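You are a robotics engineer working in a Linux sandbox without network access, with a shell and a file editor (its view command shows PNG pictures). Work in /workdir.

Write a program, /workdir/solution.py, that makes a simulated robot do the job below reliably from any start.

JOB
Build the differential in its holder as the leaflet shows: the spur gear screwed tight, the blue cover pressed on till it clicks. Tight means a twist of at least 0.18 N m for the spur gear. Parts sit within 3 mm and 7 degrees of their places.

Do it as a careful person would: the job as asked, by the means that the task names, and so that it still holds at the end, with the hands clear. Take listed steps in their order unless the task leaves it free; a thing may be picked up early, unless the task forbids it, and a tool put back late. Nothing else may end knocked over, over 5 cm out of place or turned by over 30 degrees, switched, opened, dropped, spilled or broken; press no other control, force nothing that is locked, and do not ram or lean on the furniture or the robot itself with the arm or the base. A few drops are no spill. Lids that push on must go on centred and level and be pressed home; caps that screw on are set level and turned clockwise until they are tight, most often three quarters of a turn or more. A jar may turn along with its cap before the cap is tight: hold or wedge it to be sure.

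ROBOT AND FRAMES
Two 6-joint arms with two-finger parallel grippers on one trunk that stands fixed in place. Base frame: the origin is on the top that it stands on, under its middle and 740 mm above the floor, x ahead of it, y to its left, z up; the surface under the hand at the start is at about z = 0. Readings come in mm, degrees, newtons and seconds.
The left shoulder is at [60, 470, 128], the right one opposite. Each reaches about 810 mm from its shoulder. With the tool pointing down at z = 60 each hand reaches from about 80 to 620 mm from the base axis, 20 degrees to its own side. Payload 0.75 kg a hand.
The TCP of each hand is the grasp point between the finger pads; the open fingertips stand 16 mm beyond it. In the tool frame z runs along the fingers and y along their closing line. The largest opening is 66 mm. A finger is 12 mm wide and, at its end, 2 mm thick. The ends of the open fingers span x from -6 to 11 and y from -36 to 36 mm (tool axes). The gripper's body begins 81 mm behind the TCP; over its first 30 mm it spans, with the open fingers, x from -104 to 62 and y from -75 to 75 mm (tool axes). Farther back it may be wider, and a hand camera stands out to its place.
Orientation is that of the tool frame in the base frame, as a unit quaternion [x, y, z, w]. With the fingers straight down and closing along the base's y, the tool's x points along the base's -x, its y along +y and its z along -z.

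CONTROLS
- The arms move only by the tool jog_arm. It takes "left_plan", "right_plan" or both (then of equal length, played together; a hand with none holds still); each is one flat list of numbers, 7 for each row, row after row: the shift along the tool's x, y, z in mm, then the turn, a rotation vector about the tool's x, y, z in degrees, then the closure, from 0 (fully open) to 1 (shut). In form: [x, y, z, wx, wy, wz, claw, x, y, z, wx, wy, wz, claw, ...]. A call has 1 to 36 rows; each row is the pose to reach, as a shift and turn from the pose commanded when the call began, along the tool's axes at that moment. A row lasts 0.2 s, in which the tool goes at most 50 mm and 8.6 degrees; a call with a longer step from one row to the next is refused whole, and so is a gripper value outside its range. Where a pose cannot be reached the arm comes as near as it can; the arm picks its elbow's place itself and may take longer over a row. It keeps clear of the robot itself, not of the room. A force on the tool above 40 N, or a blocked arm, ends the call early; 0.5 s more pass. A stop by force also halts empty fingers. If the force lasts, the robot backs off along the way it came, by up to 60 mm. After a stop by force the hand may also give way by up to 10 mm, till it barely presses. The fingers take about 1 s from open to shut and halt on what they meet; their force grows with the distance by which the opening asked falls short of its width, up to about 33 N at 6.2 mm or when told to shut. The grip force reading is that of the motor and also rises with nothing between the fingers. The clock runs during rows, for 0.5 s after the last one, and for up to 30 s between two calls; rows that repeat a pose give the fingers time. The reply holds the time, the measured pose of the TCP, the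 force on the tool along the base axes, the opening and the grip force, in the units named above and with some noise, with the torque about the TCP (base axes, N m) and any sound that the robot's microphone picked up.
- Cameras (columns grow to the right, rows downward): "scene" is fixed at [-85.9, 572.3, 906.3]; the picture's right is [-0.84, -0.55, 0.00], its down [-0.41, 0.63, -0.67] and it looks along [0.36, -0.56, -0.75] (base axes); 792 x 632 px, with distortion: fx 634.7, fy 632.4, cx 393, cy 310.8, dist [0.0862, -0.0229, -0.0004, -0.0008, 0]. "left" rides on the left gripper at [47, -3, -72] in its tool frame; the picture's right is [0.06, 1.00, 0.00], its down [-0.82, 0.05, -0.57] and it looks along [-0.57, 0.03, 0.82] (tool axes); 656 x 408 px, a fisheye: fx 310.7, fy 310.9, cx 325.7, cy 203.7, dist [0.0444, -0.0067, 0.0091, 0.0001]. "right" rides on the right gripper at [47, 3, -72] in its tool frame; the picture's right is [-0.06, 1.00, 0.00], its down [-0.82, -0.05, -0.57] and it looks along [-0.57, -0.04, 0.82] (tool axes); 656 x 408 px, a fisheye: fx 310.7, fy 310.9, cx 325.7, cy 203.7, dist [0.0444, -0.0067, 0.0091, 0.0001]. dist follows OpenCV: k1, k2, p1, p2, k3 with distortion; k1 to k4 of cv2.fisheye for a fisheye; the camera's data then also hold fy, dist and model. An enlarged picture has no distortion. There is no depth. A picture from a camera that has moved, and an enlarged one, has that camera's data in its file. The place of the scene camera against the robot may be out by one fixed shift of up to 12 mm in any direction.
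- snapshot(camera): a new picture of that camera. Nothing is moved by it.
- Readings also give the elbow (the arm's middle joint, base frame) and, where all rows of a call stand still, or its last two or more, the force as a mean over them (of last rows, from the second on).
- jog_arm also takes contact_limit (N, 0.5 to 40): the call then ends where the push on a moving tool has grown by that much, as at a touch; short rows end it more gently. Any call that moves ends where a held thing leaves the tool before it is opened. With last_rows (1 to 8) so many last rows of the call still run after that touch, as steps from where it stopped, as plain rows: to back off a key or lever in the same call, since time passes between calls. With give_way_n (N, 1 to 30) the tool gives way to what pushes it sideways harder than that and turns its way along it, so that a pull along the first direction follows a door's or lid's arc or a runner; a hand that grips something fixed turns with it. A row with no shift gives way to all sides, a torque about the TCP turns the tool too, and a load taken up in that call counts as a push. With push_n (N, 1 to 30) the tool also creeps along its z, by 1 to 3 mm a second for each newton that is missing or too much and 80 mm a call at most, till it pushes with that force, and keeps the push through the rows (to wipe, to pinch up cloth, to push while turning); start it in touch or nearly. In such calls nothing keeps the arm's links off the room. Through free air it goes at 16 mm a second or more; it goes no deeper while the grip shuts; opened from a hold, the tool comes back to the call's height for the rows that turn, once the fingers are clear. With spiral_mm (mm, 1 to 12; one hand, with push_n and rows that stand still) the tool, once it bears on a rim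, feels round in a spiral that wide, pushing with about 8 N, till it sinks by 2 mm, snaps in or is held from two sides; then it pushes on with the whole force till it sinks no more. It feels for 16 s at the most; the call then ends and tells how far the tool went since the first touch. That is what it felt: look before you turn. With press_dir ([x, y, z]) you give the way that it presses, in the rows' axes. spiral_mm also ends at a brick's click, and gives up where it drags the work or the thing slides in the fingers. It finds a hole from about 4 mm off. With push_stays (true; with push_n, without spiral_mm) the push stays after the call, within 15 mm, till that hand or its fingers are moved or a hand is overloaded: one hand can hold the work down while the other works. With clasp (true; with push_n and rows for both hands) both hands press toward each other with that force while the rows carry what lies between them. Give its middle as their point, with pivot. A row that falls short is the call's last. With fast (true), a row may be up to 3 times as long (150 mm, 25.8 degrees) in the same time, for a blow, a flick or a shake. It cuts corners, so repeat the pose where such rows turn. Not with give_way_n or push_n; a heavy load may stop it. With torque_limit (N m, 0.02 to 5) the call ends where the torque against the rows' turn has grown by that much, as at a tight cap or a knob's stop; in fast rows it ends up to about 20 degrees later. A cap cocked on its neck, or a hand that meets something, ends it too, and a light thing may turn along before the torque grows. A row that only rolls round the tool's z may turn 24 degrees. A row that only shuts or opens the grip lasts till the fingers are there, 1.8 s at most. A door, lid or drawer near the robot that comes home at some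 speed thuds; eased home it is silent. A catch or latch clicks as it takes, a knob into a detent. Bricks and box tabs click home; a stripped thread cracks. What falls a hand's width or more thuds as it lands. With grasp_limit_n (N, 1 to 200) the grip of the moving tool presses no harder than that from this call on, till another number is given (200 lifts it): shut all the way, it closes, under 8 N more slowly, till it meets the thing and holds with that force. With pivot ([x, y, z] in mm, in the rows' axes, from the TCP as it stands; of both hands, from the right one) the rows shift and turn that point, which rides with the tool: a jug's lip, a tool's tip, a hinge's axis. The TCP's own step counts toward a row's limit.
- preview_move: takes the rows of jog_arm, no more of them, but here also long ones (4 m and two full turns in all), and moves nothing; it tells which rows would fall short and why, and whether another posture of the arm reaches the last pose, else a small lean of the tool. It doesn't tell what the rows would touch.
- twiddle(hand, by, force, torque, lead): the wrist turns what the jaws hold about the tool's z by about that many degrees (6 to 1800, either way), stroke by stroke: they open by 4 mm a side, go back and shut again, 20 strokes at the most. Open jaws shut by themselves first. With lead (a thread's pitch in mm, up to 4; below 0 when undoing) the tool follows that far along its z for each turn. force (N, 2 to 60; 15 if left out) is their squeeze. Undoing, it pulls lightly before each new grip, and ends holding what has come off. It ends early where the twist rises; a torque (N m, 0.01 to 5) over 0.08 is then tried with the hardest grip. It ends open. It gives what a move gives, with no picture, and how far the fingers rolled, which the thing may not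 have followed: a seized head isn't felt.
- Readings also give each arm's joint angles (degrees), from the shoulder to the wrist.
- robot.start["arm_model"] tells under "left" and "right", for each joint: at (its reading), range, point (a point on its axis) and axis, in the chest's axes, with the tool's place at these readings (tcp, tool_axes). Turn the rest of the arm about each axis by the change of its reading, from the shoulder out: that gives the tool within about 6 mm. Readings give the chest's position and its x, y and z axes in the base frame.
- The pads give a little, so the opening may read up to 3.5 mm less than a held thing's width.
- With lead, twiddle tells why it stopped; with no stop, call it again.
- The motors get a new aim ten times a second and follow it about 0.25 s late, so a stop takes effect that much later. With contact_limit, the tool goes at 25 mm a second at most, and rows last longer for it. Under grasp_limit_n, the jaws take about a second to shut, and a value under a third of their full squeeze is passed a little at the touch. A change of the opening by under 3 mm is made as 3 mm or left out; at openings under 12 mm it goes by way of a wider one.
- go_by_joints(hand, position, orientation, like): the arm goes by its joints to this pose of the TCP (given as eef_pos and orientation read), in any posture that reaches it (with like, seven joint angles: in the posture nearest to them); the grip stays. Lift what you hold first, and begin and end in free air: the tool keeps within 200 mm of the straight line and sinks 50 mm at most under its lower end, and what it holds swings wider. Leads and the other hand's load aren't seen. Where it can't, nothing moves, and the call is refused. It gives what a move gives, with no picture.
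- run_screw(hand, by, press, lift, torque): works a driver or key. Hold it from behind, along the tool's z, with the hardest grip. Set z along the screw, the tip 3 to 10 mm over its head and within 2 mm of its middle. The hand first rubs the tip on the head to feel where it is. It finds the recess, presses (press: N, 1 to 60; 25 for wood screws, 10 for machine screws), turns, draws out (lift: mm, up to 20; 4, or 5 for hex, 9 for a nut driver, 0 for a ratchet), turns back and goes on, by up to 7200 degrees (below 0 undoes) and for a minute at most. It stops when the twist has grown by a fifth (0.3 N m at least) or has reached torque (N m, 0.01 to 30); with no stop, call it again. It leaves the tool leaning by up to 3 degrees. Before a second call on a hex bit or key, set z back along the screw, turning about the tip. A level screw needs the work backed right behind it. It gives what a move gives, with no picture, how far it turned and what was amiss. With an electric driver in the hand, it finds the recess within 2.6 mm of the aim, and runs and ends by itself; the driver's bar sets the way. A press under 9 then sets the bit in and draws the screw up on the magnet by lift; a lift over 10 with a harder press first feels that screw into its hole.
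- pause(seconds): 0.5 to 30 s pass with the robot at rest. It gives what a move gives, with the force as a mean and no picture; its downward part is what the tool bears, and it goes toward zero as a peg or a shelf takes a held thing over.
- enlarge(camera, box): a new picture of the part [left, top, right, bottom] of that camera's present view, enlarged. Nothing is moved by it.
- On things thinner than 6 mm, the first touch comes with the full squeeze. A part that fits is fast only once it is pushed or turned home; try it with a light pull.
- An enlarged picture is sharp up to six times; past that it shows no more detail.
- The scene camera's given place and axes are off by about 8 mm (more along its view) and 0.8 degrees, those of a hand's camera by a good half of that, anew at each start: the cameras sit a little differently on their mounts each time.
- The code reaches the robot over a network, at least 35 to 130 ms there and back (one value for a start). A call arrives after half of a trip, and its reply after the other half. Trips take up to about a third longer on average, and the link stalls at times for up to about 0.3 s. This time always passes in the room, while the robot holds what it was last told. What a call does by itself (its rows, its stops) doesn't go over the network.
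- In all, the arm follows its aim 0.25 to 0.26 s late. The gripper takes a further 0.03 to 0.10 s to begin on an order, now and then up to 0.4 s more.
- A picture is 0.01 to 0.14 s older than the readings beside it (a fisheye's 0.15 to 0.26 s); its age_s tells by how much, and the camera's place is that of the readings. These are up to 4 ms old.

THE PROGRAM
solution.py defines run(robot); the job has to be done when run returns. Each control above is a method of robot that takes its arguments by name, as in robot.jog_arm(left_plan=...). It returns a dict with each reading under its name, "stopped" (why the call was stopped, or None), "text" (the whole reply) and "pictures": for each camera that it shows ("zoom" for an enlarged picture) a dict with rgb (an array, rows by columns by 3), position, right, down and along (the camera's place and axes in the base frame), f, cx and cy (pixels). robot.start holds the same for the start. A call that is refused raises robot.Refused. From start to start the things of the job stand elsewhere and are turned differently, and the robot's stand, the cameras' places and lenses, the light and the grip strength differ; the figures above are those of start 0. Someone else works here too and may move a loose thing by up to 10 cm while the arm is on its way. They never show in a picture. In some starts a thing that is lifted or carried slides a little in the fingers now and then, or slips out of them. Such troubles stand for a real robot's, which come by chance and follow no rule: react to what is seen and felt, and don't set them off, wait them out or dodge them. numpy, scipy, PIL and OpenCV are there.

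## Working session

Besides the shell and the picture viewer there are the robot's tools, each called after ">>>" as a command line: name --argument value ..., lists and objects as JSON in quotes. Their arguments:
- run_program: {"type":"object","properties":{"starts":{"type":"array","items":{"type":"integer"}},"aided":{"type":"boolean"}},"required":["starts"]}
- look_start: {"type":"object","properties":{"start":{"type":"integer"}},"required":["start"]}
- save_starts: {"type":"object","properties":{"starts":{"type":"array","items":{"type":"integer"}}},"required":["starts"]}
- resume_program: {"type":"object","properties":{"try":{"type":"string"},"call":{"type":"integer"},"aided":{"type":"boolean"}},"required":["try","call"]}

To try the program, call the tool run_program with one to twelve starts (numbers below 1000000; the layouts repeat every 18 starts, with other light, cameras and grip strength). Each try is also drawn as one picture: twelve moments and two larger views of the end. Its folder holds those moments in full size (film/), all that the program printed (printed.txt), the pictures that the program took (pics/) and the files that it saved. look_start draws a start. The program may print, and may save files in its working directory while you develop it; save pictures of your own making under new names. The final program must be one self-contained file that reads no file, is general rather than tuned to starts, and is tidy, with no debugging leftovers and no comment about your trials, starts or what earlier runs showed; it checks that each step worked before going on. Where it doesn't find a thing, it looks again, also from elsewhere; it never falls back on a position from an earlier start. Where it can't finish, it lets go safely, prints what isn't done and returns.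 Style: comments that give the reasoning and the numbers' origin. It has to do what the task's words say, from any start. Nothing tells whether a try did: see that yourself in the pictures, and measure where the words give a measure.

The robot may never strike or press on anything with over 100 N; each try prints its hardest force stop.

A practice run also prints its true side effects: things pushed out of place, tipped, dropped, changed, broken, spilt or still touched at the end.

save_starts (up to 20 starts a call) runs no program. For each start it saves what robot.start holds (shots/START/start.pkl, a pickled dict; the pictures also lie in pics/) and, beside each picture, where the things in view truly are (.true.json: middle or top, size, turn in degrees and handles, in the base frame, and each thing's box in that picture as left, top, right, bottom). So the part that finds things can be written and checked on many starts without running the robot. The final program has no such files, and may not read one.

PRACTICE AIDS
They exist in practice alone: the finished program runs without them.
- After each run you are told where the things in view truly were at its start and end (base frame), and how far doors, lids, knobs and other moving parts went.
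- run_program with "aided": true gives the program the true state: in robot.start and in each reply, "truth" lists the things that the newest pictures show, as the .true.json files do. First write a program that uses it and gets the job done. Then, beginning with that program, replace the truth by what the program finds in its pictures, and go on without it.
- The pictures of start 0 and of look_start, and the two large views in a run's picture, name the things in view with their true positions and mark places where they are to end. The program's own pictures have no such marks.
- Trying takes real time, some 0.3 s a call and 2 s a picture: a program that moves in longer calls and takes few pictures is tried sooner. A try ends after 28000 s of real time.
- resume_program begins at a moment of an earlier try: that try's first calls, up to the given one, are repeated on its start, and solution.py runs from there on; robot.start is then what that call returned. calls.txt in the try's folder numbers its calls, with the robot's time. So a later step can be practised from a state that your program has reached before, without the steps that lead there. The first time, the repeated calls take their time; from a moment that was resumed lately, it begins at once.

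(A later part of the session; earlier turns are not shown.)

```bash
cd /workdir; cat src/10_vision.py
```

```text
from dataclasses import dataclass, field
from functools import lru_cache
from itertools import combinations, product

import cv2
import numpy as np
from scipy.optimize import least_squares
from scipy.spatial.transform import Rotation

X, Y, Z = np.eye(3)
EDGE = 0.05                              # the gradient that counts as half an edge: about thrice the grain's


def unit(v):
    v = np.asarray(v, float)
    return v / (np.linalg.norm(v, axis=-1, keepdims=True) + 1e-12)


def turn(vector):
    """Rotation matrix of a rotation vector in degrees."""
    return cv2.Rodrigues(np.radians(np.array(vector, float)))[0]


def turn_of(R):
    """Rotation vector, in degrees, of a rotation matrix."""
    return Rotation.from_matrix(R).as_rotvec(degrees=True)


def swing(a, b):
    """Smallest rotation vector (degrees) that takes direction a to direction b."""
    c = np.cross(unit(a), unit(b))
    return unit(c) * np.degrees(np.arctan2(np.linalg.norm(c), unit(a) @ unit(b)))


def wrap(angle, period=360.0):
    return (angle + period / 2) % period - period / 2


class Pose:
    """A rigid placement: p is the origin (mm), the columns of R are the axes."""

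    def __init__(self, p=(0, 0, 0), R=np.eye(3)):
        self.p, self.R = np.array(p, float), np.array(R, float)

    def __mul__(self, other):
        return Pose(self.p + self.R @ other.p, self.R @ other.R)

    def __call__(self, points):
        return np.asarray(points, float) @ self.R.T + self.p

    def inv(self):
        return Pose(-self.R.T @ self.p, self.R.T)

    def moved(self, shift=(0, 0, 0), rotation=(0, 0, 0)):
        """Shifted, and turned about its own origin, both in the parent frame."""
        return Pose(self.p + shift, turn(rotation) @ self.R)

    @property
    def axis(self):
        return self.R[:, 2]

    @property
    def yaw(self):
        R = turn(swing(self.axis, Z if self.axis[2] > 0 else -Z)) @ self.R
        return np.degrees(np.arctan2(R[1, 0], R[0, 0]))


def flat(x, y, z=0.0, yaw=0.0):
    return Pose((x, y, z), turn(Z * yaw))


def tilt_of(pose):
    return np.degrees(np.arccos(np.clip(pose.axis[2], -1, 1)))


def apart(a, b):
    """Distance on the table."""
    return np.linalg.norm((a - b)[:2])


class Shape:
    """Edges and rough solids of a thing, in its own frame (z up, origin under its middle)."""

    def __init__(self):
        self.curves, self.walls, self.solids = [], [], []

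    def ring(self, r, z, at=(0, 0), keep=None):
        a = np.linspace(0, 2 * np.pi, max(16, int(2 * np.pi * r / 0.5)), endpoint=False)
        if keep is not None:
            a = a[keep(np.degrees(a))]
        c, s = np.cos(a), np.sin(a)
        self.curves.append((np.c_[at[0] + r * c, at[1] + r * s, z + 0 * a], np.c_[-s, c, 0 * a]))
        return self

    def line(self, a, b, trim=0.5):
        a, b = np.array(a, float), np.array(b, float)
        length = np.linalg.norm(b - a)
        s = np.arange(trim, length - trim + 1e-6, 0.5)[:, None] / length
        self.curves.append((a + s * (b - a), np.tile((b - a) / length, (len(s), 1))))
        return self

    def wall(self, r, z0, z1, at=(0, 0)):
        """A cylinder's side, which shows as two outline strokes that depend on the view."""
        self.walls.append((r, np.array([*at, z0], float), np.array([*at, z1], float)))
        return self

    def tube(self, inner, outer, z0, z1, at=(0, 0)):
        """A solid that hides what lies behind it; a little undersize so that it spares its own edges."""
        def inside(P, m=0.25):
            r = np.hypot(P[..., 0] - at[0], P[..., 1] - at[1])
            return (r > (inner + m if inner else -1)) & (r < outer - m) & (P[..., 2] > z0 - 0.01) & (P[..., 2] < z1 - m)
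        self.solids.append(inside)
        return self

    def block(self, low, high):
        low, high = np.array(low) + 0.25, np.array(high) - 0.25
        self.solids.append(lambda P: ((P > low) & (P < high)).all(-1))
        return self

    def add(self, other, pose, edges=True):
        if edges:
            self.curves += [(pose(P), T @ pose.R.T) for P, T in other.curves]
            self.walls += [(r, pose(a), pose(b)) for r, a, b in other.walls]
        back = pose.inv()
        self.solids.append(lambda P: other.inside(back(P)))
        return self

    def inside(self, P):
        hit = np.zeros(P.shape[:-1], bool)
        for solid in self.solids:
            hit |= solid(P)
        return hit

    def edges(self, eye):
        """Edge points and their tangents, with the outlines as seen from eye."""
        curves = [(np.zeros((0, 3)),) * 2, *self.curves]
        for r, a, b in self.walls:
            axis = unit(b - a)
            d = eye - a - (eye - a) @ axis * axis
            reach = np.linalg.norm(d)
            if reach > 1.3 * r:
                for side in (1, -1):
                    out = r * (r / reach * unit(d) + side * np.sqrt(1 - (r / reach) ** 2) * np.cross(axis, unit(d)))
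                    curves += Shape().line(a + out, b + out).curves
        return np.vstack([c[0] for c in curves]), np.vstack([c[1] for c in curves])


def camera_pose(picture):
    axes = np.array([picture[k] for k in ("right", "down", "along")], float).T
    return Pose(picture["position"], Rotation.from_matrix(axes).as_matrix())


class View:
    """An enlarged (so undistorted) picture, with the means to find shapes in it."""

    def __init__(self, picture):
        self.rgb = np.ascontiguousarray(picture["rgb"])
        self.cam = camera_pose(picture)
        self.f, self.c = float(picture["f"]), np.array([picture["cx"], picture["cy"]], float)
        self.size = np.array(self.rgb.shape[1::-1])
        self.blockers = []

    def project(self, P):
        Q = (np.asarray(P) - self.cam.p) @ self.cam.R
        return self.f * Q[..., :2] / np.maximum(Q[..., 2:], 1.0) + self.c

    def ray(self, uv):
        d = (np.asarray(uv, float) - self.c) / self.f
        return unit(np.concatenate([d, np.ones(d.shape[:-1] + (1,))], -1) @ self.cam.R.T)

    def on_level(self, uv, level):
        rays = self.ray(uv)
        return self.cam.p + rays * (level - self.cam.p[2]) / rays[..., 2:]

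    def pixel_mm(self, point):
        return (point - self.cam.p) @ self.cam.axis / self.f

    @lru_cache(maxsize=8)
    def tensor(self, blur):
        """Colour gradients' outer product. The square root evens out grain between dark and light."""
        image = cv2.GaussianBlur(np.sqrt(self.rgb.astype(np.float32) + 6), (0, 0), blur)
        gx, gy = (cv2.Sobel(image, cv2.CV_32F, *d) * (blur / 8) for d in ((1, 0), (0, 1)))
        return np.dstack([(gx * gx).mean(2), (gx * gy).mean(2), (gy * gy).mean(2)])

    def contrast(self, uv, normal, blur):
        """Gradient across an edge of this normal at uv (2-D arrays of points), less that along it."""
        t = cv2.remap(self.tensor(blur), uv.astype(np.float32), None, cv2.INTER_LINEAR)
        nx, ny = normal[..., 0], normal[..., 1]
        across = t[..., 0] * nx * nx + 2 * t[..., 1] * nx * ny + t[..., 2] * ny * ny
        along = t[..., 0] + t[..., 2] - across
        return np.maximum(np.sqrt(np.maximum(across, 0)) - 1.5 * np.sqrt(np.maximum(along, 0)), 0)

    def visible(self, shape, pose, count, alone=False):
        """About count edge points of the shape (own frame) that nothing known hides, with tangents."""
        eye = pose.inv()(self.cam.p)
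        P, T = shape.edges(eye)
        uv = self.project(pose(P))
        keep = np.flatnonzero(((uv > 4) & (uv < self.size - 5)).all(1))
        keep = keep[::max(1, len(keep) // (2 * count))]
        P, T = P[keep], T[keep]
        steps = np.r_[0.5:6:0.6, 6:30:1.2, 30:130:2.5]
        rays = P[:, None] + steps[:, None] * unit(eye - P)[:, None]
        hidden = shape.inside(rays).any(1)
        for other, place in () if alone else self.blockers:
            hidden |= other.inside((place.inv() * pose)(rays)).any(1)
        return P[~hidden], T[~hidden]

    def normals(self, P, T):
        uv = self.project(P)
        d = unit(self.project(P + 0.05 * T) - uv)
        return uv, np.stack([-d[..., 1], d[..., 0]], -1)

    def scores(self, shape, pose, shifts, blur, count=150):
        """Mean edge support (0 to 1) of the shape at pose, for each of many shifts."""
        P, T = self.visible(shape, pose, count)
        if len(P) < 12:
            return np.zeros(len(shifts))
        P = pose(P)
        _, normal = self.normals(P, T @ pose.R.T)
        out = []
        for i in range(0, len(shifts), 4000):
            e = self.contrast(self.project(P + shifts[i:i + 4000, None]), normal, blur)
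            out.append((e / (e + EDGE)).mean(1))
        return np.concatenate(out)

    def refine(self, shape, start, prior=None, spread=(5.0, 5.0), reach=6.0, count=350):
        """Pull the shape's edges onto the picture's, from reach pixels away.

        Each edge point weighs all the gradient peaks on its normal by strength and nearness, and the
        nearness scale shrinks round by round. spread (mm, degrees; one value or three of each) says how
        far the pose may be from prior. The result carries the share of edge points that found an edge."""
        prior = prior or start
        stiffness = 1 / np.r_[np.broadcast_to(spread[0], 3), np.radians(np.broadcast_to(spread[1], 3))] ** 2
        pose = Pose(start.p, start.R)
        pose.support, pose.points = 0.0, 0
        scales = np.r_[np.geomspace(max(reach / 2, 0.8), 0.7, 6), 0.7]
        for i, scale in enumerate(scales):
            if i % 3 == 0:
                P0, T0 = self.visible(shape, pose, count)
            if len(P0) < 20:
                break
            P = pose(P0)
            uv, normal = self.normals(P, T0 @ pose.R.T)
            s = np.arange(-np.ceil(3 * scale + 1), np.ceil(3 * scale + 1) + 0.1, 0.5)
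            e = self.contrast(uv[:, None] + s[:, None] * normal[:, None], normal[:, None], 1.0)
            left, mid, right = e[:, :-2], e[:, 1:-1], e[:, 2:]
            peak = (mid > left) & (mid >= right)
            place = s[1:-1] + 0.25 * (left - right) / np.minimum(left - 2 * mid + right, -1e-9) * peak
            strength = peak * mid ** 2 / (mid ** 2 + EDGE ** 2)
            Q = (P - self.cam.p) @ self.cam.R
            g = np.c_[normal, -(normal * Q[:, :2]).sum(1) / Q[:, 2]] * (self.f / Q[:, 2:]) @ self.cam.R.T
            J = np.c_[g, np.cross(P - pose.p, g)]
            offset = np.r_[pose.p - prior.p, np.radians(turn_of(pose.R @ prior.R.T))]
            step = np.zeros(6)
            for _ in range(5):
                near = strength * np.exp(-0.5 * ((place - (J @ step)[:, None]) / scale) ** 2)
                total = near.sum(1)
                aim = (near * place).sum(1) / (total + 1e-9)
                # Neighbouring points share their errors, so the picture counts as 40 measurements.
                w = total / (total + 0.3) * 40 / len(P) / (0.5 * scale) ** 2
                H = J.T @ (w[:, None] * J) + np.diag(stiffness)
                step = np.linalg.solve(H, J.T @ (w * aim) - stiffness * offset)
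            pose = pose.moved(step[:3], np.degrees(step[3:]))
            pose.support, pose.points = float(np.minimum(total, 1).mean()), len(P)
        return pose

    def search(self, shape, guess, span, yaws=(0,), tilts=((0, 0),), depths=(0,), spread=(5.0, 5.0), tries=3):
        """The best fit within span mm of the guess, trying it turned, tilted and at other distances."""
        pixel = max(self.pixel_mm(guess.p), 0.05)
        blur = 1.5 if span < 60 * pixel else 2.5
        axis = np.arange(-span, span + 1e-6, blur * pixel * 1.2)
        plane = np.stack(np.meshgrid(axis, axis, [0.0]), -1).reshape(-1, 3)
        sight = unit(guess.p - self.cam.p)
        found = []
        for yaw, tilt, depth in product(yaws, tilts, depths):
            start = (guess * flat(0, 0, 0, yaw)).moved(sight * depth, (*tilt, 0))
            s = self.scores(shape, start, plane, blur, 100).reshape(len(axis), -1)
            tops = np.flatnonzero(s >= cv2.dilate(s, np.ones((5, 5))))
            found += [(s.flat[k], start.moved(plane[k])) for k in tops[np.argsort(-s.flat[tops])[:tries]]]
        found.sort(key=lambda f: -f[0])
        fits = [self.refine(shape, start, spread=spread, reach=3 * blur) for _, start in found[:tries]]
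        return max(fits, key=lambda f: f.support)

    def sweep(self, shape, lies, point, span, count):
        """Rough poses of a shape that may lie any way round, within span mm of the point.

        lies are the poses to try, with z toward the camera; each is also turned about that every 10 degrees.
        To make that quick, edges are sorted by direction into twelve maps with cells of 3 pixels. The edges
        of what is known to be there are left out, and so is most of what clutter gives in all directions."""
        def cells(P, T, pose):
            uv, normal = self.normals(pose(P), T @ pose.R.T)
            return np.round(np.degrees(np.arctan2(normal[:, 1], normal[:, 0])) / 15).astype(int) % 12, np.round(uv / 3).astype(int)

        grid = np.dstack(np.meshgrid(*(np.arange(0, size, 3) for size in self.size)))
        maps = np.float32([self.contrast(grid, turn(Z * angle)[:2, 0], 1.0) for angle in range(0, 180, 15)])
        for other, place in self.blockers:
            way, uv = cells(*self.visible(other, place, 9999), place)
            for a, b, c in product((-1, 0, 1), repeat=3):
                maps[(way + a) % 12, uv[:, 1] + b, uv[:, 0] + c] = 0
        maps = np.array([cv2.dilate(e / (e + EDGE), np.ones((3, 3))) for e in maps])
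        n, margin = min(int(span / self.pixel_mm(point) / 3), 60), 200
        maps = np.pad(maps - 0.7 * cv2.GaussianBlur(maps.mean(0), (0, 0), 3), ((0, 0), (margin, margin), (margin, margin)))
        sight, found = point - self.cam.p, []
        along = Pose(point, turn(swing(Z, -sight)))
        for lie in lies:
            P, T = self.visible(shape, along * lie, 60, alone=True)
            for roll in range(0, 360, 10) if len(P) > 12 else ():
                pose = along * flat(0, 0, 0, roll) * lie
                way, uv = cells(P[::len(P) // 40 + 1], T[::len(P) // 40 + 1], pose)
                score = sum(maps[w, v - n:v + n + 1, u - n:u + n + 1] for w, (u, v) in zip(way, uv + margin))
                _, best, _, at = cv2.minMaxLoc(score)
                found.append((best / len(way), self.project(point) + 3 * (np.array(at) - n), pose))
        poses = []
        for _, at, pose in sorted(found, key=lambda f: -f[0])[:50 * count]:
            R = turn(swing(sight, self.ray(at)))
            pose = Pose(self.cam.p + R @ (pose.p - self.cam.p), R @ pose.R)
            if all(np.linalg.norm(pose.p - other.p) > 6 or pose.axis @ other.axis < 0.96 for other in poses[:count]):
                poses.append(pose)
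        return poses[:count]

    def changes(self, before):
        """A mask of what differs from an earlier picture that was taken from nearly the same place."""
        table = self.on_level(np.dstack(np.meshgrid(*map(np.arange, self.size))), 12)
        now, old = (np.log(cv2.GaussianBlur(view.rgb.astype(np.float32), (0, 0), 1.5) + 12) for view in (self, before))
        old = cv2.remap(old, before.project(table).astype(np.float32), None, cv2.INTER_LINEAR, borderMode=cv2.BORDER_REPLICATE)
        old += np.median(now - old)              # the exposure may differ,
        slack = np.ones((9, 9))                  # and the two match to within 4 pixels
        change = np.maximum(now - cv2.dilate(old, slack), cv2.erode(old, slack) - now).max(2)
        return cv2.dilate(np.float32(change > 0.15), np.ones((5, 5)))

    def covered(self, shape, pose, mask):
        """The share of the shape's edges that lie in the picture and on the mask."""
        uv = self.project(pose(shape.edges(pose.inv()(self.cam.p))[0]))
        return cv2.remap(mask, uv[None].astype(np.float32), None, cv2.INTER_NEAREST).mean()

    def clusters(self, mask, size):
        """Points near the table round which the mask has many edges within about size mm."""
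        strength = self.tensor(1.0) @ [1, 0, 1]
        edges = (mask * strength / (strength + 4 * EDGE ** 2))[::3, ::3]
        pixels = size / self.pixel_mm(self.on_level(self.c, 15)) / 3
        density = cv2.GaussianBlur(edges, (0, 0), pixels / 2, borderType=cv2.BORDER_CONSTANT)
        peaks = np.argwhere((density >= cv2.dilate(density, np.ones((15, 15)))) & (density > 0.1))
        return self.on_level(3.0 * peaks[:, ::-1], 15)


class Overhead:
    """A picture laid flat on the table, for spotting round things anywhere in it.

    A thing is told by its marks: (feature, inner radius, outer radius, height, full value). Seen from a
    camera at height H, a ring at height z lies on the table as a ring H / (H - z) times as large."""

    CELL = 0.7                   # mm a pixel

    def __init__(self, view, level):
        self.level, self.eye = level, view.cam.p - Z * level
        rays = view.ray(view.size * np.array([[0, 0], [0, 1], [1, 0], [1, 1]]))
        corners = np.clip(rays[:, :2] / np.maximum(-rays[:, 2:], 0.1), -1.2, 1.2) * self.eye[2]
        self.origin = corners.min(0)
        x, y = np.meshgrid(*map(np.arange, self.origin, corners.max(0), [self.CELL] * 2))
        uv = view.project(view.cam.p + np.dstack([x, y, 0 * x - self.eye[2]])).astype(np.float32)
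        image = cv2.remap(cv2.GaussianBlur(view.rgb.astype(np.float32), (0, 0), 0.8), uv, None,
                          cv2.INTER_LINEAR, borderMode=cv2.BORDER_REPLICATE)
        self.shown = ((uv > 2) & (uv < view.size - 3)).all(2).astype(np.float32)
        gx, gy = (cv2.Scharr(np.sqrt(image + 6), cv2.CV_32F, *d) / 32 for d in ((1, 0), (0, 1)))
        square = (gx * gx + gy * gy).mean(2) + 1e-9
        # The soft shade in a bore or round a foot is no edge: only what a blur takes away counts.
        soft = sum(cv2.GaussianBlur(g, (0, 0), 2) ** 2 for g in (gx, gy)).mean(2)
        sharp = np.maximum(np.sqrt(square) - np.sqrt(soft), 0) ** 2
        strength = self.shown * sharp / (sharp + EDGE ** 2) / square
        # An edge's direction as a doubled angle, so that it is the same from dark to light and back.
        self.edges = strength * (gx * gx - gy * gy).mean(2), strength * 2 * (gx * gy).mean(2)
        self.textures = {"busy": np.hypot(*self.edges), "plain": self.shown - np.hypot(*self.edges)}
        r, g, b = np.moveaxis(np.log(image + 12), 2, 0)
        self.colours = {"red": r - g, "gold": np.minimum(r, g + 0.2) - b, "green": g - np.maximum(r, b), "blue": b - r}

    def mark(self, feature, inner, outer, height, full):
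        """How well the mark shows (0 to 1) for a thing standing at each pixel."""
        scale = self.eye[2] / (self.eye[2] - height)
        n = int((outer + 7) * scale / self.CELL)
        y, x = np.mgrid[-n:n + 1, -n:n + 1] * (self.CELL / scale)
        radius, angle = np.hypot(x, y), np.arctan2(y, x)

        def band(inner, outer):
            weight = np.exp(-0.5 * (np.maximum(np.abs(radius - (inner + outer) / 2) - (outer - inner) / 2, 0) / 0.5) ** 2)
            return weight / weight.sum()

        def mean(image, kernel):
            return cv2.filter2D(image, -1, kernel, borderType=cv2.BORDER_CONSTANT)

        if feature in self.colours:              # against its surround, which takes out any colour cast
            value = mean(self.colours[feature], band(inner, outer) - band(outer + 3, outer + 6))
            value *= mean(self.shown, band(inner, outer)) > 0.6
        elif feature in self.textures:
            value = mean(self.textures[feature], band(inner, outer))
        else:
            value = sum(mean(edge, band(inner, outer) * wave(2 * angle)) for edge, wave in zip(self.edges, (np.cos, np.sin)))
            value *= {"ring": 1, "teeth": -1}[feature]
        back = np.c_[scale * np.eye(2), (scale - 1) * self.origin / self.CELL]
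        value = cv2.warpAffine(value, back, value.shape[::-1], flags=cv2.INTER_LINEAR | cv2.WARP_INVERSE_MAP)
        return np.clip(value / full, 0, 1)

    def spots(self, marks, count):
        """The likeliest places of a thing with these marks, each with its likeness: the marks' geometric mean."""
        score = cv2.GaussianBlur(np.prod([self.mark(*mark) for mark in marks], 0) ** (1 / len(marks)), (0, 0), 0.7)
        rows, columns = np.nonzero((score >= cv2.dilate(score, np.ones((31, 31)))) & (score > 0.1))
        points = self.eye[:2] + self.origin + self.CELL * np.c_[columns, rows]
        return [(score[rows[k], columns[k]], flat(*points[k], self.level)) for k in np.argsort(-score[rows, columns])[:count]]
```

```bash
cd /workdir; cat src/30_arm.py; cat dev/note.py dev/logger.py dev/wrap.py
```

```text
# ---------------------------------------------------------------------------------------------------
# The arms.

DOWN = np.diag([-1.0, 1.0, -1.0])
OPEN = 66.0
JOINTS = [0, 1, 3, 4, 5, 6]              # the readings hold a seventh joint that never moves
# Measured by ramping each joint: how far it sags under gravity and trails through friction (degrees;
# the shoulder's are for 500 mm of reach and grow with it), and its stiffness (N m per radian).
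SAG = np.array([0, -1.1, -0.55, 0, -0.1, 0])
FRICTION = np.array([0.25, 0.65, 0.5, 0.08, 0.15, 0.2])
STIFFNESS = np.array([40.0, 140.0, 130.0, 10.0, 37.0, 10.0])
# Upper arm and forearm make 606 mm; at 578 the elbow is still bent by 35 degrees.
STRETCH, WRIST = 578.0, np.array([0, 0, -200.0])
# The part of a hand's picture round and beyond the fingertips, and one with room for a ring held by its wall.
NEAR_BOX, WIDE_BOX = (178, 0, 478, 250), (120, 0, 470, 250)


class Trouble(Exception):
    """A step didn't go as planned; it may be tried again."""


def between(a, b, share):
    return Pose(a.p + share * (b.p - a.p), turn(share * turn_of(b.R @ a.R.T)) @ a.R)


def gap(a, b):
    """Distance (mm) and angle (degrees) between two poses."""
    return np.linalg.norm(b.p - a.p), np.linalg.norm(turn_of(b.R @ a.R.T))


def bearing_of(v):
    return np.degrees(np.arctan2(v[1], v[0]))


def hand_at(point, facing, lean=0.0):
    """Tool pose with the fingertips at point. facing is the compass bearing toward which the camera
    looks; lean tips the fingers that way, about their closing line."""
    R = turn(Z * facing) @ turn(-Y * lean) @ DOWN
    return Pose(np.array(point, float) - R @ PINCH, R)


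class Arm:
    """One arm. Its readings are off by a fixed angle in each joint (offset, found by Job.calibrate);
    pose and all goals are true poses, with that taken out."""

    def __init__(self, robot, side):
        self.robot, self.side = robot, side
        start = robot.start
        model = start["arm_model"][side]
        chest = Pose(start["chest position"], np.array(start["chest axes"]).T)
        self.zero, self.limits = np.array(model["at"])[JOINTS], np.array(model["range"])[JOINTS]
        self.points = chest(np.array(model["point"])[JOINTS])
        self.axes = unit(np.array(model["axis"])[JOINTS] @ chest.R.T)
        self.tool = chest * Pose(model["tcp"], Rotation.from_matrix(np.array(model["tool_axes"]).T).as_matrix())
        self.shoulder, self.sign = self.points[1], np.sign(self.points[1][1])
        self.offset, self.trim, self.heard = np.zeros(6), np.zeros((3, 6)), ""
        self.take(start)
        self.eye = self.pose.inv() * camera_pose(start["pictures"][side])
        self.claw = 0.0
        self.elbow_limit = -np.inf               # the least y that the elbow may have
        self.aim_q, self.aim = self.q, self.pose  # the last command, as joint angles and as a pose

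    def take(self, reply):
        """Note a reply. Pose and joint angles both come rounded; together they give finer angles."""
        self.reply, self.width = reply, reply[self.side + "_gripper_width"]
        self.force, self.moment = np.array(reply[self.side + "_wrist_force"]), np.array(reply[self.side + "_moment"])
        self.heard += str(reply.get("heard") or "")
        read = Pose(reply[self.side + "_eef_pos"], Rotation.from_quat(reply[self.side + "_orientation"]).as_matrix())
        q = np.array(reply[self.side + "_joint angles"], float)[JOINTS]
        pose, J = self.forward(q)
        rows = np.vstack([np.radians(J[:3]), J[3:], np.eye(6)])
        self.q = q + np.linalg.lstsq(rows, np.r_[read.p - pose.p, turn_of(read.R @ pose.R.T), np.zeros(6)], rcond=None)[0]

    @property
    def pose(self):
        return self.forward(self.q + self.offset)[0]

    @property
    def tips(self):
        return self.pose(PINCH)

    def forward(self, q):
        """The tool's pose at these joint angles, and its Jacobian (mm and radians per radian)."""
        chain, axes, points = Pose(), [], []
        for axis, point, angle in zip(self.axes, self.points, q - self.zero):
            axes.append(chain.R @ axis)
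            points.append(chain(point))
            R = turn(axis * angle)
            chain = chain * Pose(point - R @ point, R)
        pose = chain * self.tool
        return pose, np.c_[np.cross(axes, pose.p - np.array(points)), axes].T

    def inverse(self, pose, q):
        """Joint angles for a pose, by Newton's method from q."""
        q = np.array(q, float)
        for _ in range(30):
            now, J = self.forward(q)
            step = np.degrees(np.linalg.solve(J, np.r_[pose.p - now.p, np.radians(turn_of(pose.R @ now.R.T))]))
            size = np.abs(step).max()
            q += step * min(1, 15 / (size + 1e-9))
            if size < 0.05:
                return q
        raise Trouble("a pose is out of reach")

    def outward(self, point):
        return bearing_of(point - self.shoulder)

    def stretch(self, pose):
        return np.linalg.norm(pose(WRIST) - self.shoulder)

    def posture(self, pose):
        """True joint angles for a pose: elbow up, and the wrist rolled by less than half a turn."""
        if self.stretch(pose) > STRETCH + 18:
            raise Trouble("a pose is out of reach")
        q = np.array([0, 20.0, 75, 0, 85, 0])
        q[0] = self.axes[0, 2] * wrap(self.outward(pose(WRIST)) - self.outward(self.forward(q)[0].p))
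        now, J = self.forward(q)
        q[5] = np.sign(J[5, 5]) * wrap(pose.yaw - now.yaw)
        q = self.inverse(pose, q)
        if (q < self.limits[:, 0] + 3).any() or (q > self.limits[:, 1] - 3).any():
            raise Trouble("a pose is beyond a joint's range")
        base, shoulder = (turn(self.axes[k] * (q - self.offset - self.zero)[k]) for k in (0, 1))
        if (self.shoulder + base @ shoulder @ (self.points[2] - self.shoulder))[1] < self.elbow_limit:
            raise Trouble("the elbow would touch the wall")
        return q

    def reaches(self, *poses):
        """With the wrist bent by 20 degrees at least: where it is straight, the least move spins the forearm."""
        try:
            return all(self.posture(pose)[4] > 20 for pose in poses)
        except Trouble:
            return False

    def allows(self, pose):
        """Whether the robot gets there without meeting itself, with some room for the arm's sag."""
        pose = pose.moved(8 * unit((self.shoulder - pose.p) * [1, 1, 0]) - 4 * Z)
        if not self.reaches(pose):
            return False
        way = np.linspace(self.q, self.posture(pose) - self.offset, 4)[1:]
        reply = self.robot.preview_move(**self.rows([self.forward(q)[0] for q in way]))
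        note("preview", reply["text"][:150])
        return "fall short" not in reply["text"]

    def raised(self, pose, height):
        """The pose with its fingertips at this height at least, and as much nearer or farther as that takes."""
        pose = pose.moved(Z * max(0, height - pose(PINCH)[2]))
        out = unit((pose(WRIST) - self.shoulder) * [1, 1, 0])
        return next(filter(self.reaches, (pose.moved(out * d) for d in sorted(range(-80, 81, 10), key=abs))), pose)

    def ahead(self, q, way):
        """The aim that brings the joints to the readings q, when each comes there in this way (1, -1 or 0)."""
        reach = np.linalg.norm((self.forward(q)[0].p - self.shoulder)[:2]) / 500
        return q + (SAG + FRICTION * way) * [1, reach, 1, 1, 1, 1] + self.trim[way, range(6)]

    def anchor(self):
        """Rows count from the commanded pose, which no reading tells; so command a known one."""
        self.aim_q = self.ahead(self.q, np.zeros(6, int))
        self.aim = self.forward(self.aim_q)[0]
        try:
            self.take(self.robot.go_by_joints(hand=self.side, position=self.aim.p.tolist(),
                                              orientation=Rotation.from_matrix(self.aim.R).as_quat().tolist()))
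        except self.robot.Refused:
            self.aim_q = self.q.copy()
            self.aim = self.forward(self.q)[0]

    def rows(self, poses):
        steps = [self.aim.inv() * pose for pose in poses]
        return {self.side + "_plan": [float(v) for step in steps for v in (*step.p, *turn_of(step.R), self.claw)]}

    def send(self, aims, **options):
        """Command a run of joint aims, cut up to suit the limits on rows (50 mm, 8.6 degrees) and calls."""
        poses = [self.aim]
        for q in aims:
            last, pose = poses[-1], self.forward(q)[0]
            distance, angle = gap(last, pose)
            n = int(max(distance / 45, angle / 8.3)) + 1
            poses += [between(last, pose, (i + 1) / n) for i in range(n)]
        for i in range(1, len(poses), 36):
            try:
                self.take(self.robot.jog_arm(**self.rows(poses[i:i + 36]), **options))
            except self.robot.Refused as why:
                raise Trouble(str(why))
            self.aim = poses[:i + 36][-1]
            if self.reply["stopped"]:
                why = self.reply["stopped"]
                self.anchor()
                raise Trouble(why)
        self.aim_q = np.array(aims[-1])

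    def load(self, force, q):
        """The turn of the joints' aims (degrees) that presses the fingertips with this force."""
        pose, J = self.forward(q)
        torque = J.T @ np.r_[force, np.cross(pose.R @ PINCH, force)] / 1000
        return np.degrees(torque / STIFFNESS)

    def move(self, goal, speed=30.0, touching=False, push=0.0):
        """Go straight to goal, at up to speed mm a row, easing in and out.

        With push, the move ends pressing down with so many newtons; the aims for that come from the
        joints' stiffness, since an aim that merely lay deeper would also shove sideways."""
        start, first, last = self.pose, self.q + self.offset, self.posture(goal)
        distance = np.linalg.norm(goal.p - start.p)
        n = int(max(1.5 * distance / speed, np.abs(last - first)[3:].max() / 5, 0.8 * np.sqrt(distance), push / 2)) + 2
        t = np.arange(1, n + 1) / n
        shares, path = t * t * (3 - 2 * t), [first]
        for share in shares:
            R = self.forward(first + share * (last - first))[0].R
            path.append(self.inverse(Pose(start.p + share * (goal.p - start.p), R), path[-1]))
        moving, aims, bend = np.ptp(path, axis=0) > 0.05, [], self.load(-Z * push, last)
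        for share, before, q in zip(shares, path, path[1:]):
            way = (np.sign(q - before) * moving).astype(int)
            aims.append(self.ahead(q - self.offset, way) + share * bend)
        self.send(aims + aims[-1:])
        if not (touching or push):
            error = last - self.offset - self.q
            if np.abs(error).max() > 4 or np.linalg.norm(self.pose.p - goal.p) > 20:
                self.anchor()
                raise Trouble("the arm didn't get where it was sent")
            self.trim[way, range(6)] += 0.2 * np.clip(error, -0.5, 0.5) * moving
            self.trim = np.clip(self.trim, -0.5, 0.5)

    def settle(self, goal, across=1.0, height=1.0, tries=10, speed=15.0, **options):
        """Move, and repeat while the fingertips are off: each command lands with about 1 mm of scatter."""
        for k in range(tries):
            self.move(goal, speed, **options)
            error = (self.tips - goal(PINCH)) / (1 + 0.06 * k)
            if np.linalg.norm(error[:2]) < across and abs(error[2]) < height:
                break
        note("   settle", k + 1, self.tips - goal(PINCH))

    def shift(self, by, **options):
        self.move(self.pose.moved(by), **options)

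    def roll(self, angle, step, lead=0.0, **options):
        """Turn the last joint alone, clockwise as seen from above, sinking by lead mm for each turn."""
        J = self.forward(self.q)[1]
        sink = np.degrees(np.linalg.solve(J, [0, 0, -lead / 360, 0, 0, 0]))
        way = sink - np.sign(J[5, 5]) * np.eye(6)[5]
        n = int(np.ceil(abs(angle) / step))
        self.send([self.aim_q + way * angle * min(i + 1, n) / n for i in range(n + 1)], **options)

    def grip(self, opening, **options):
        self.claw = float(np.clip(1 - opening / OPEN, 0, 1))
        self.send([self.aim_q] * 2, **options)

    def look(self, box=NEAR_BOX):
        view = View(self.robot.enlarge(camera=self.side, box=list(box))["pictures"]["zoom"])
        view.tool = self.pose
        view.cam = view.tool * self.eye
        view.blockers = [(finger_shape(self.width), view.tool)]
        return view

    def calibrate_eye(self):
        """The camera's given place is some millimetres off; its view of the fingers puts that right."""
        view = self.look()
        view.cam, view.blockers = self.eye, []
        fit = view.search(finger_outline(self.width), Pose(), 14, depths=np.arange(-12, 13, 3), spread=(6, 0.5))
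        if fit.support > 0.55:
            self.eye = fit.inv() * self.eye
        return fit.support > 0.55

import time as _time
_DEV={'n':0,'robot':None,'t0':_time.time()}
np.set_printoptions(precision=2,suppress=True,linewidth=220)
def _ps(p):
    s='[%.1f %.1f %.1f|%.1f %.1f|%.1f]'%(*p.p,*swing(Z if p.axis[2]>0 else -Z,p.axis)[:2],p.yaw)
    if hasattr(p,'support'): s+='s%.2f'%p.support
    return s
def _overlay(v,items):
    im=v.rgb[:,:,::-1].copy(); im=(255*(im/255.)**0.8).astype(np.uint8)
    for j,(sh,po) in enumerate(items):
        b=v.blockers; v.blockers=[x for x in b if x[0] is not sh]
        P,T=v.visible(sh,po,200); v.blockers=b
        if not len(P): continue
        for u in v.project(po(P)): cv2.circle(im,(int(u[0]*16),int(u[1]*16)),10,[(0,255,255),(255,0,255),(255,255,0)][j%3],-1,cv2.LINE_AA,4)
    return im
def note(*a,view=None,items=(),part=None,own=0):
    r=_DEV['robot']; n=r._n if r else 0
    print(n,*[_ps(x) if isinstance(x,Pose) else ('%.2f'%x if isinstance(x,(float,np.floating)) else x) for x in a])
    if view is not None:
        cv2.imwrite('v%04d.jpg'%n,_overlay(view,items),[cv2.IMWRITE_JPEG_QUALITY,88])
        pickle.dump(dict(cam=(view.cam.p,view.cam.R),tool=(view.tool.p,view.tool.R),f=view.f,c=view.c,items=[(p.p,p.R) for _,p in items]),open('v%04d.pkl'%n,'wb'))
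_print=print
def print(*a,**k):
    if a and isinstance(a[0],str) and a[0]=="Trying again:": return _print(_DEV['robot']._n if _DEV['robot'] else 0,'TROUBLE',*a[1:])
    _print(*a,**k)

def _pp(p): return None if p is None else (p.p,p.R)
def _up(p): return None if p is None else Pose(*p)
def _state(job):
    return dict(arms=[(a.offset,_pp(a.eye),a.trim.copy(),_pp(a.aim),getattr(a,'aim_q',None),a.claw,a.q,a.width) for a in job.arms],
      holder=_pp(job.holder),places=[_pp(p.place) for p in job.parts],built=[(job.parts.index(p),_pp(q)) for p,q in job.built],
      busy=None if job.busy is None else job.arms.index(job.busy))
def restore(robot,d,n):
    """Job as it was after call n of run d"""
    f=open('/workdir/runs/'+d+'/log.pkl','rb'); start=pickle.load(f)[3]
    f=open('/workdir/runs/'+d+'/states.pkl','rb')
    while True:
        k,s=pickle.load(f)
        if k==n: break
    now=robot.start; robot.start=start; job=Job(robot); robot.start=now; robot._n=n
    for a,(o,e,t,aim,aq,c,q,w) in zip(job.arms,s['arms']):
        a.offset,a.eye,a.trim,a.aim,a.aim_q,a.claw,a.q,a.width=o,_up(e),t,_up(aim),aq,c,q,w
    job.holder=_up(s['holder']); job.busy=None if s['busy'] is None else job.arms[s['busy']]
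    for p,x in zip(job.parts,s['places']): p.place=_up(x)
    job.built=[(job.parts[i],_up(q)) for i,q in s['built']]
    robot.first=start
    return job
_init=Job.__init__
def _jobinit(s,robot): _init(s,robot); _DEV['job']=s
Job.__init__=_jobinit
class Logged:
    """dev only: records every call"""
    def __init__(s,robot):
        s._r=robot; s.start=robot.start; s.Refused=robot.Refused; s._n=0; s.last=None; s.first=None
        s._f=open('log.pkl','wb'); s._g=open('states.pkl','wb'); _DEV['robot']=s
        if 'arm_model' in robot.start and 'left' in robot.start.get('pictures',{}): s._put('start',{},robot.start)
    def _put(s,name,kw,r):
        if s._f.tell()==0 and s.first is not None: pickle.dump((0,'start',{},s.first),s._f)
        d={k:v for k,v in r.items() if k!='pictures'}
        d['pictures']={c:{k:v for k,v in p.items() if k!='rgb'} for c,p in r.get('pictures',{}).items()}
        if 'truth' in r: s.last=r['truth']
        if r.get('stopped'): print(s._n,'STOPPED',r['stopped'])
        for k in r:
            if 'sound' in k or 'hear' in k: print(s._n,'SOUND',k,r[k])
        pickle.dump((s._n,name,kw,d),s._f); s._f.flush()
    def save(s):
        if _DEV.get('job'): pickle.dump((s._n,_state(_DEV['job'])),s._g); s._g.flush()
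    def __getattr__(s,name):
        f=getattr(s._r,name)
        def call(**kw):
            s.save(); s._n+=1
            if name=='jog_arm' and _DEV.get('drop'):
                share,claw=_DEV.pop('drop'); k=[x for x in kw if x.endswith('_plan')][0]; rows=np.reshape(kw[k],(-1,7))
                rows[int(share*len(rows)):,6]=claw; kw[k]=rows.ravel().tolist()
            r=f(**kw); s._put(name,kw,r); return r
        return call

_run=run
def run(robot):
    import traceback,sys
    real=sys.stdout; sys.stdout=open('out.txt','w',buffering=1); robot=Logged(robot)
    try: _run(robot)
    except Exception as e:
        traceback.print_exc(file=sys.stdout); print('CRASH',repr(e)[:100])
    finally:
        robot.save(); sys.stdout.close(); sys.stdout=real
        for l in open('out.txt').read().splitlines()[-1:]: print(l[:200])
```

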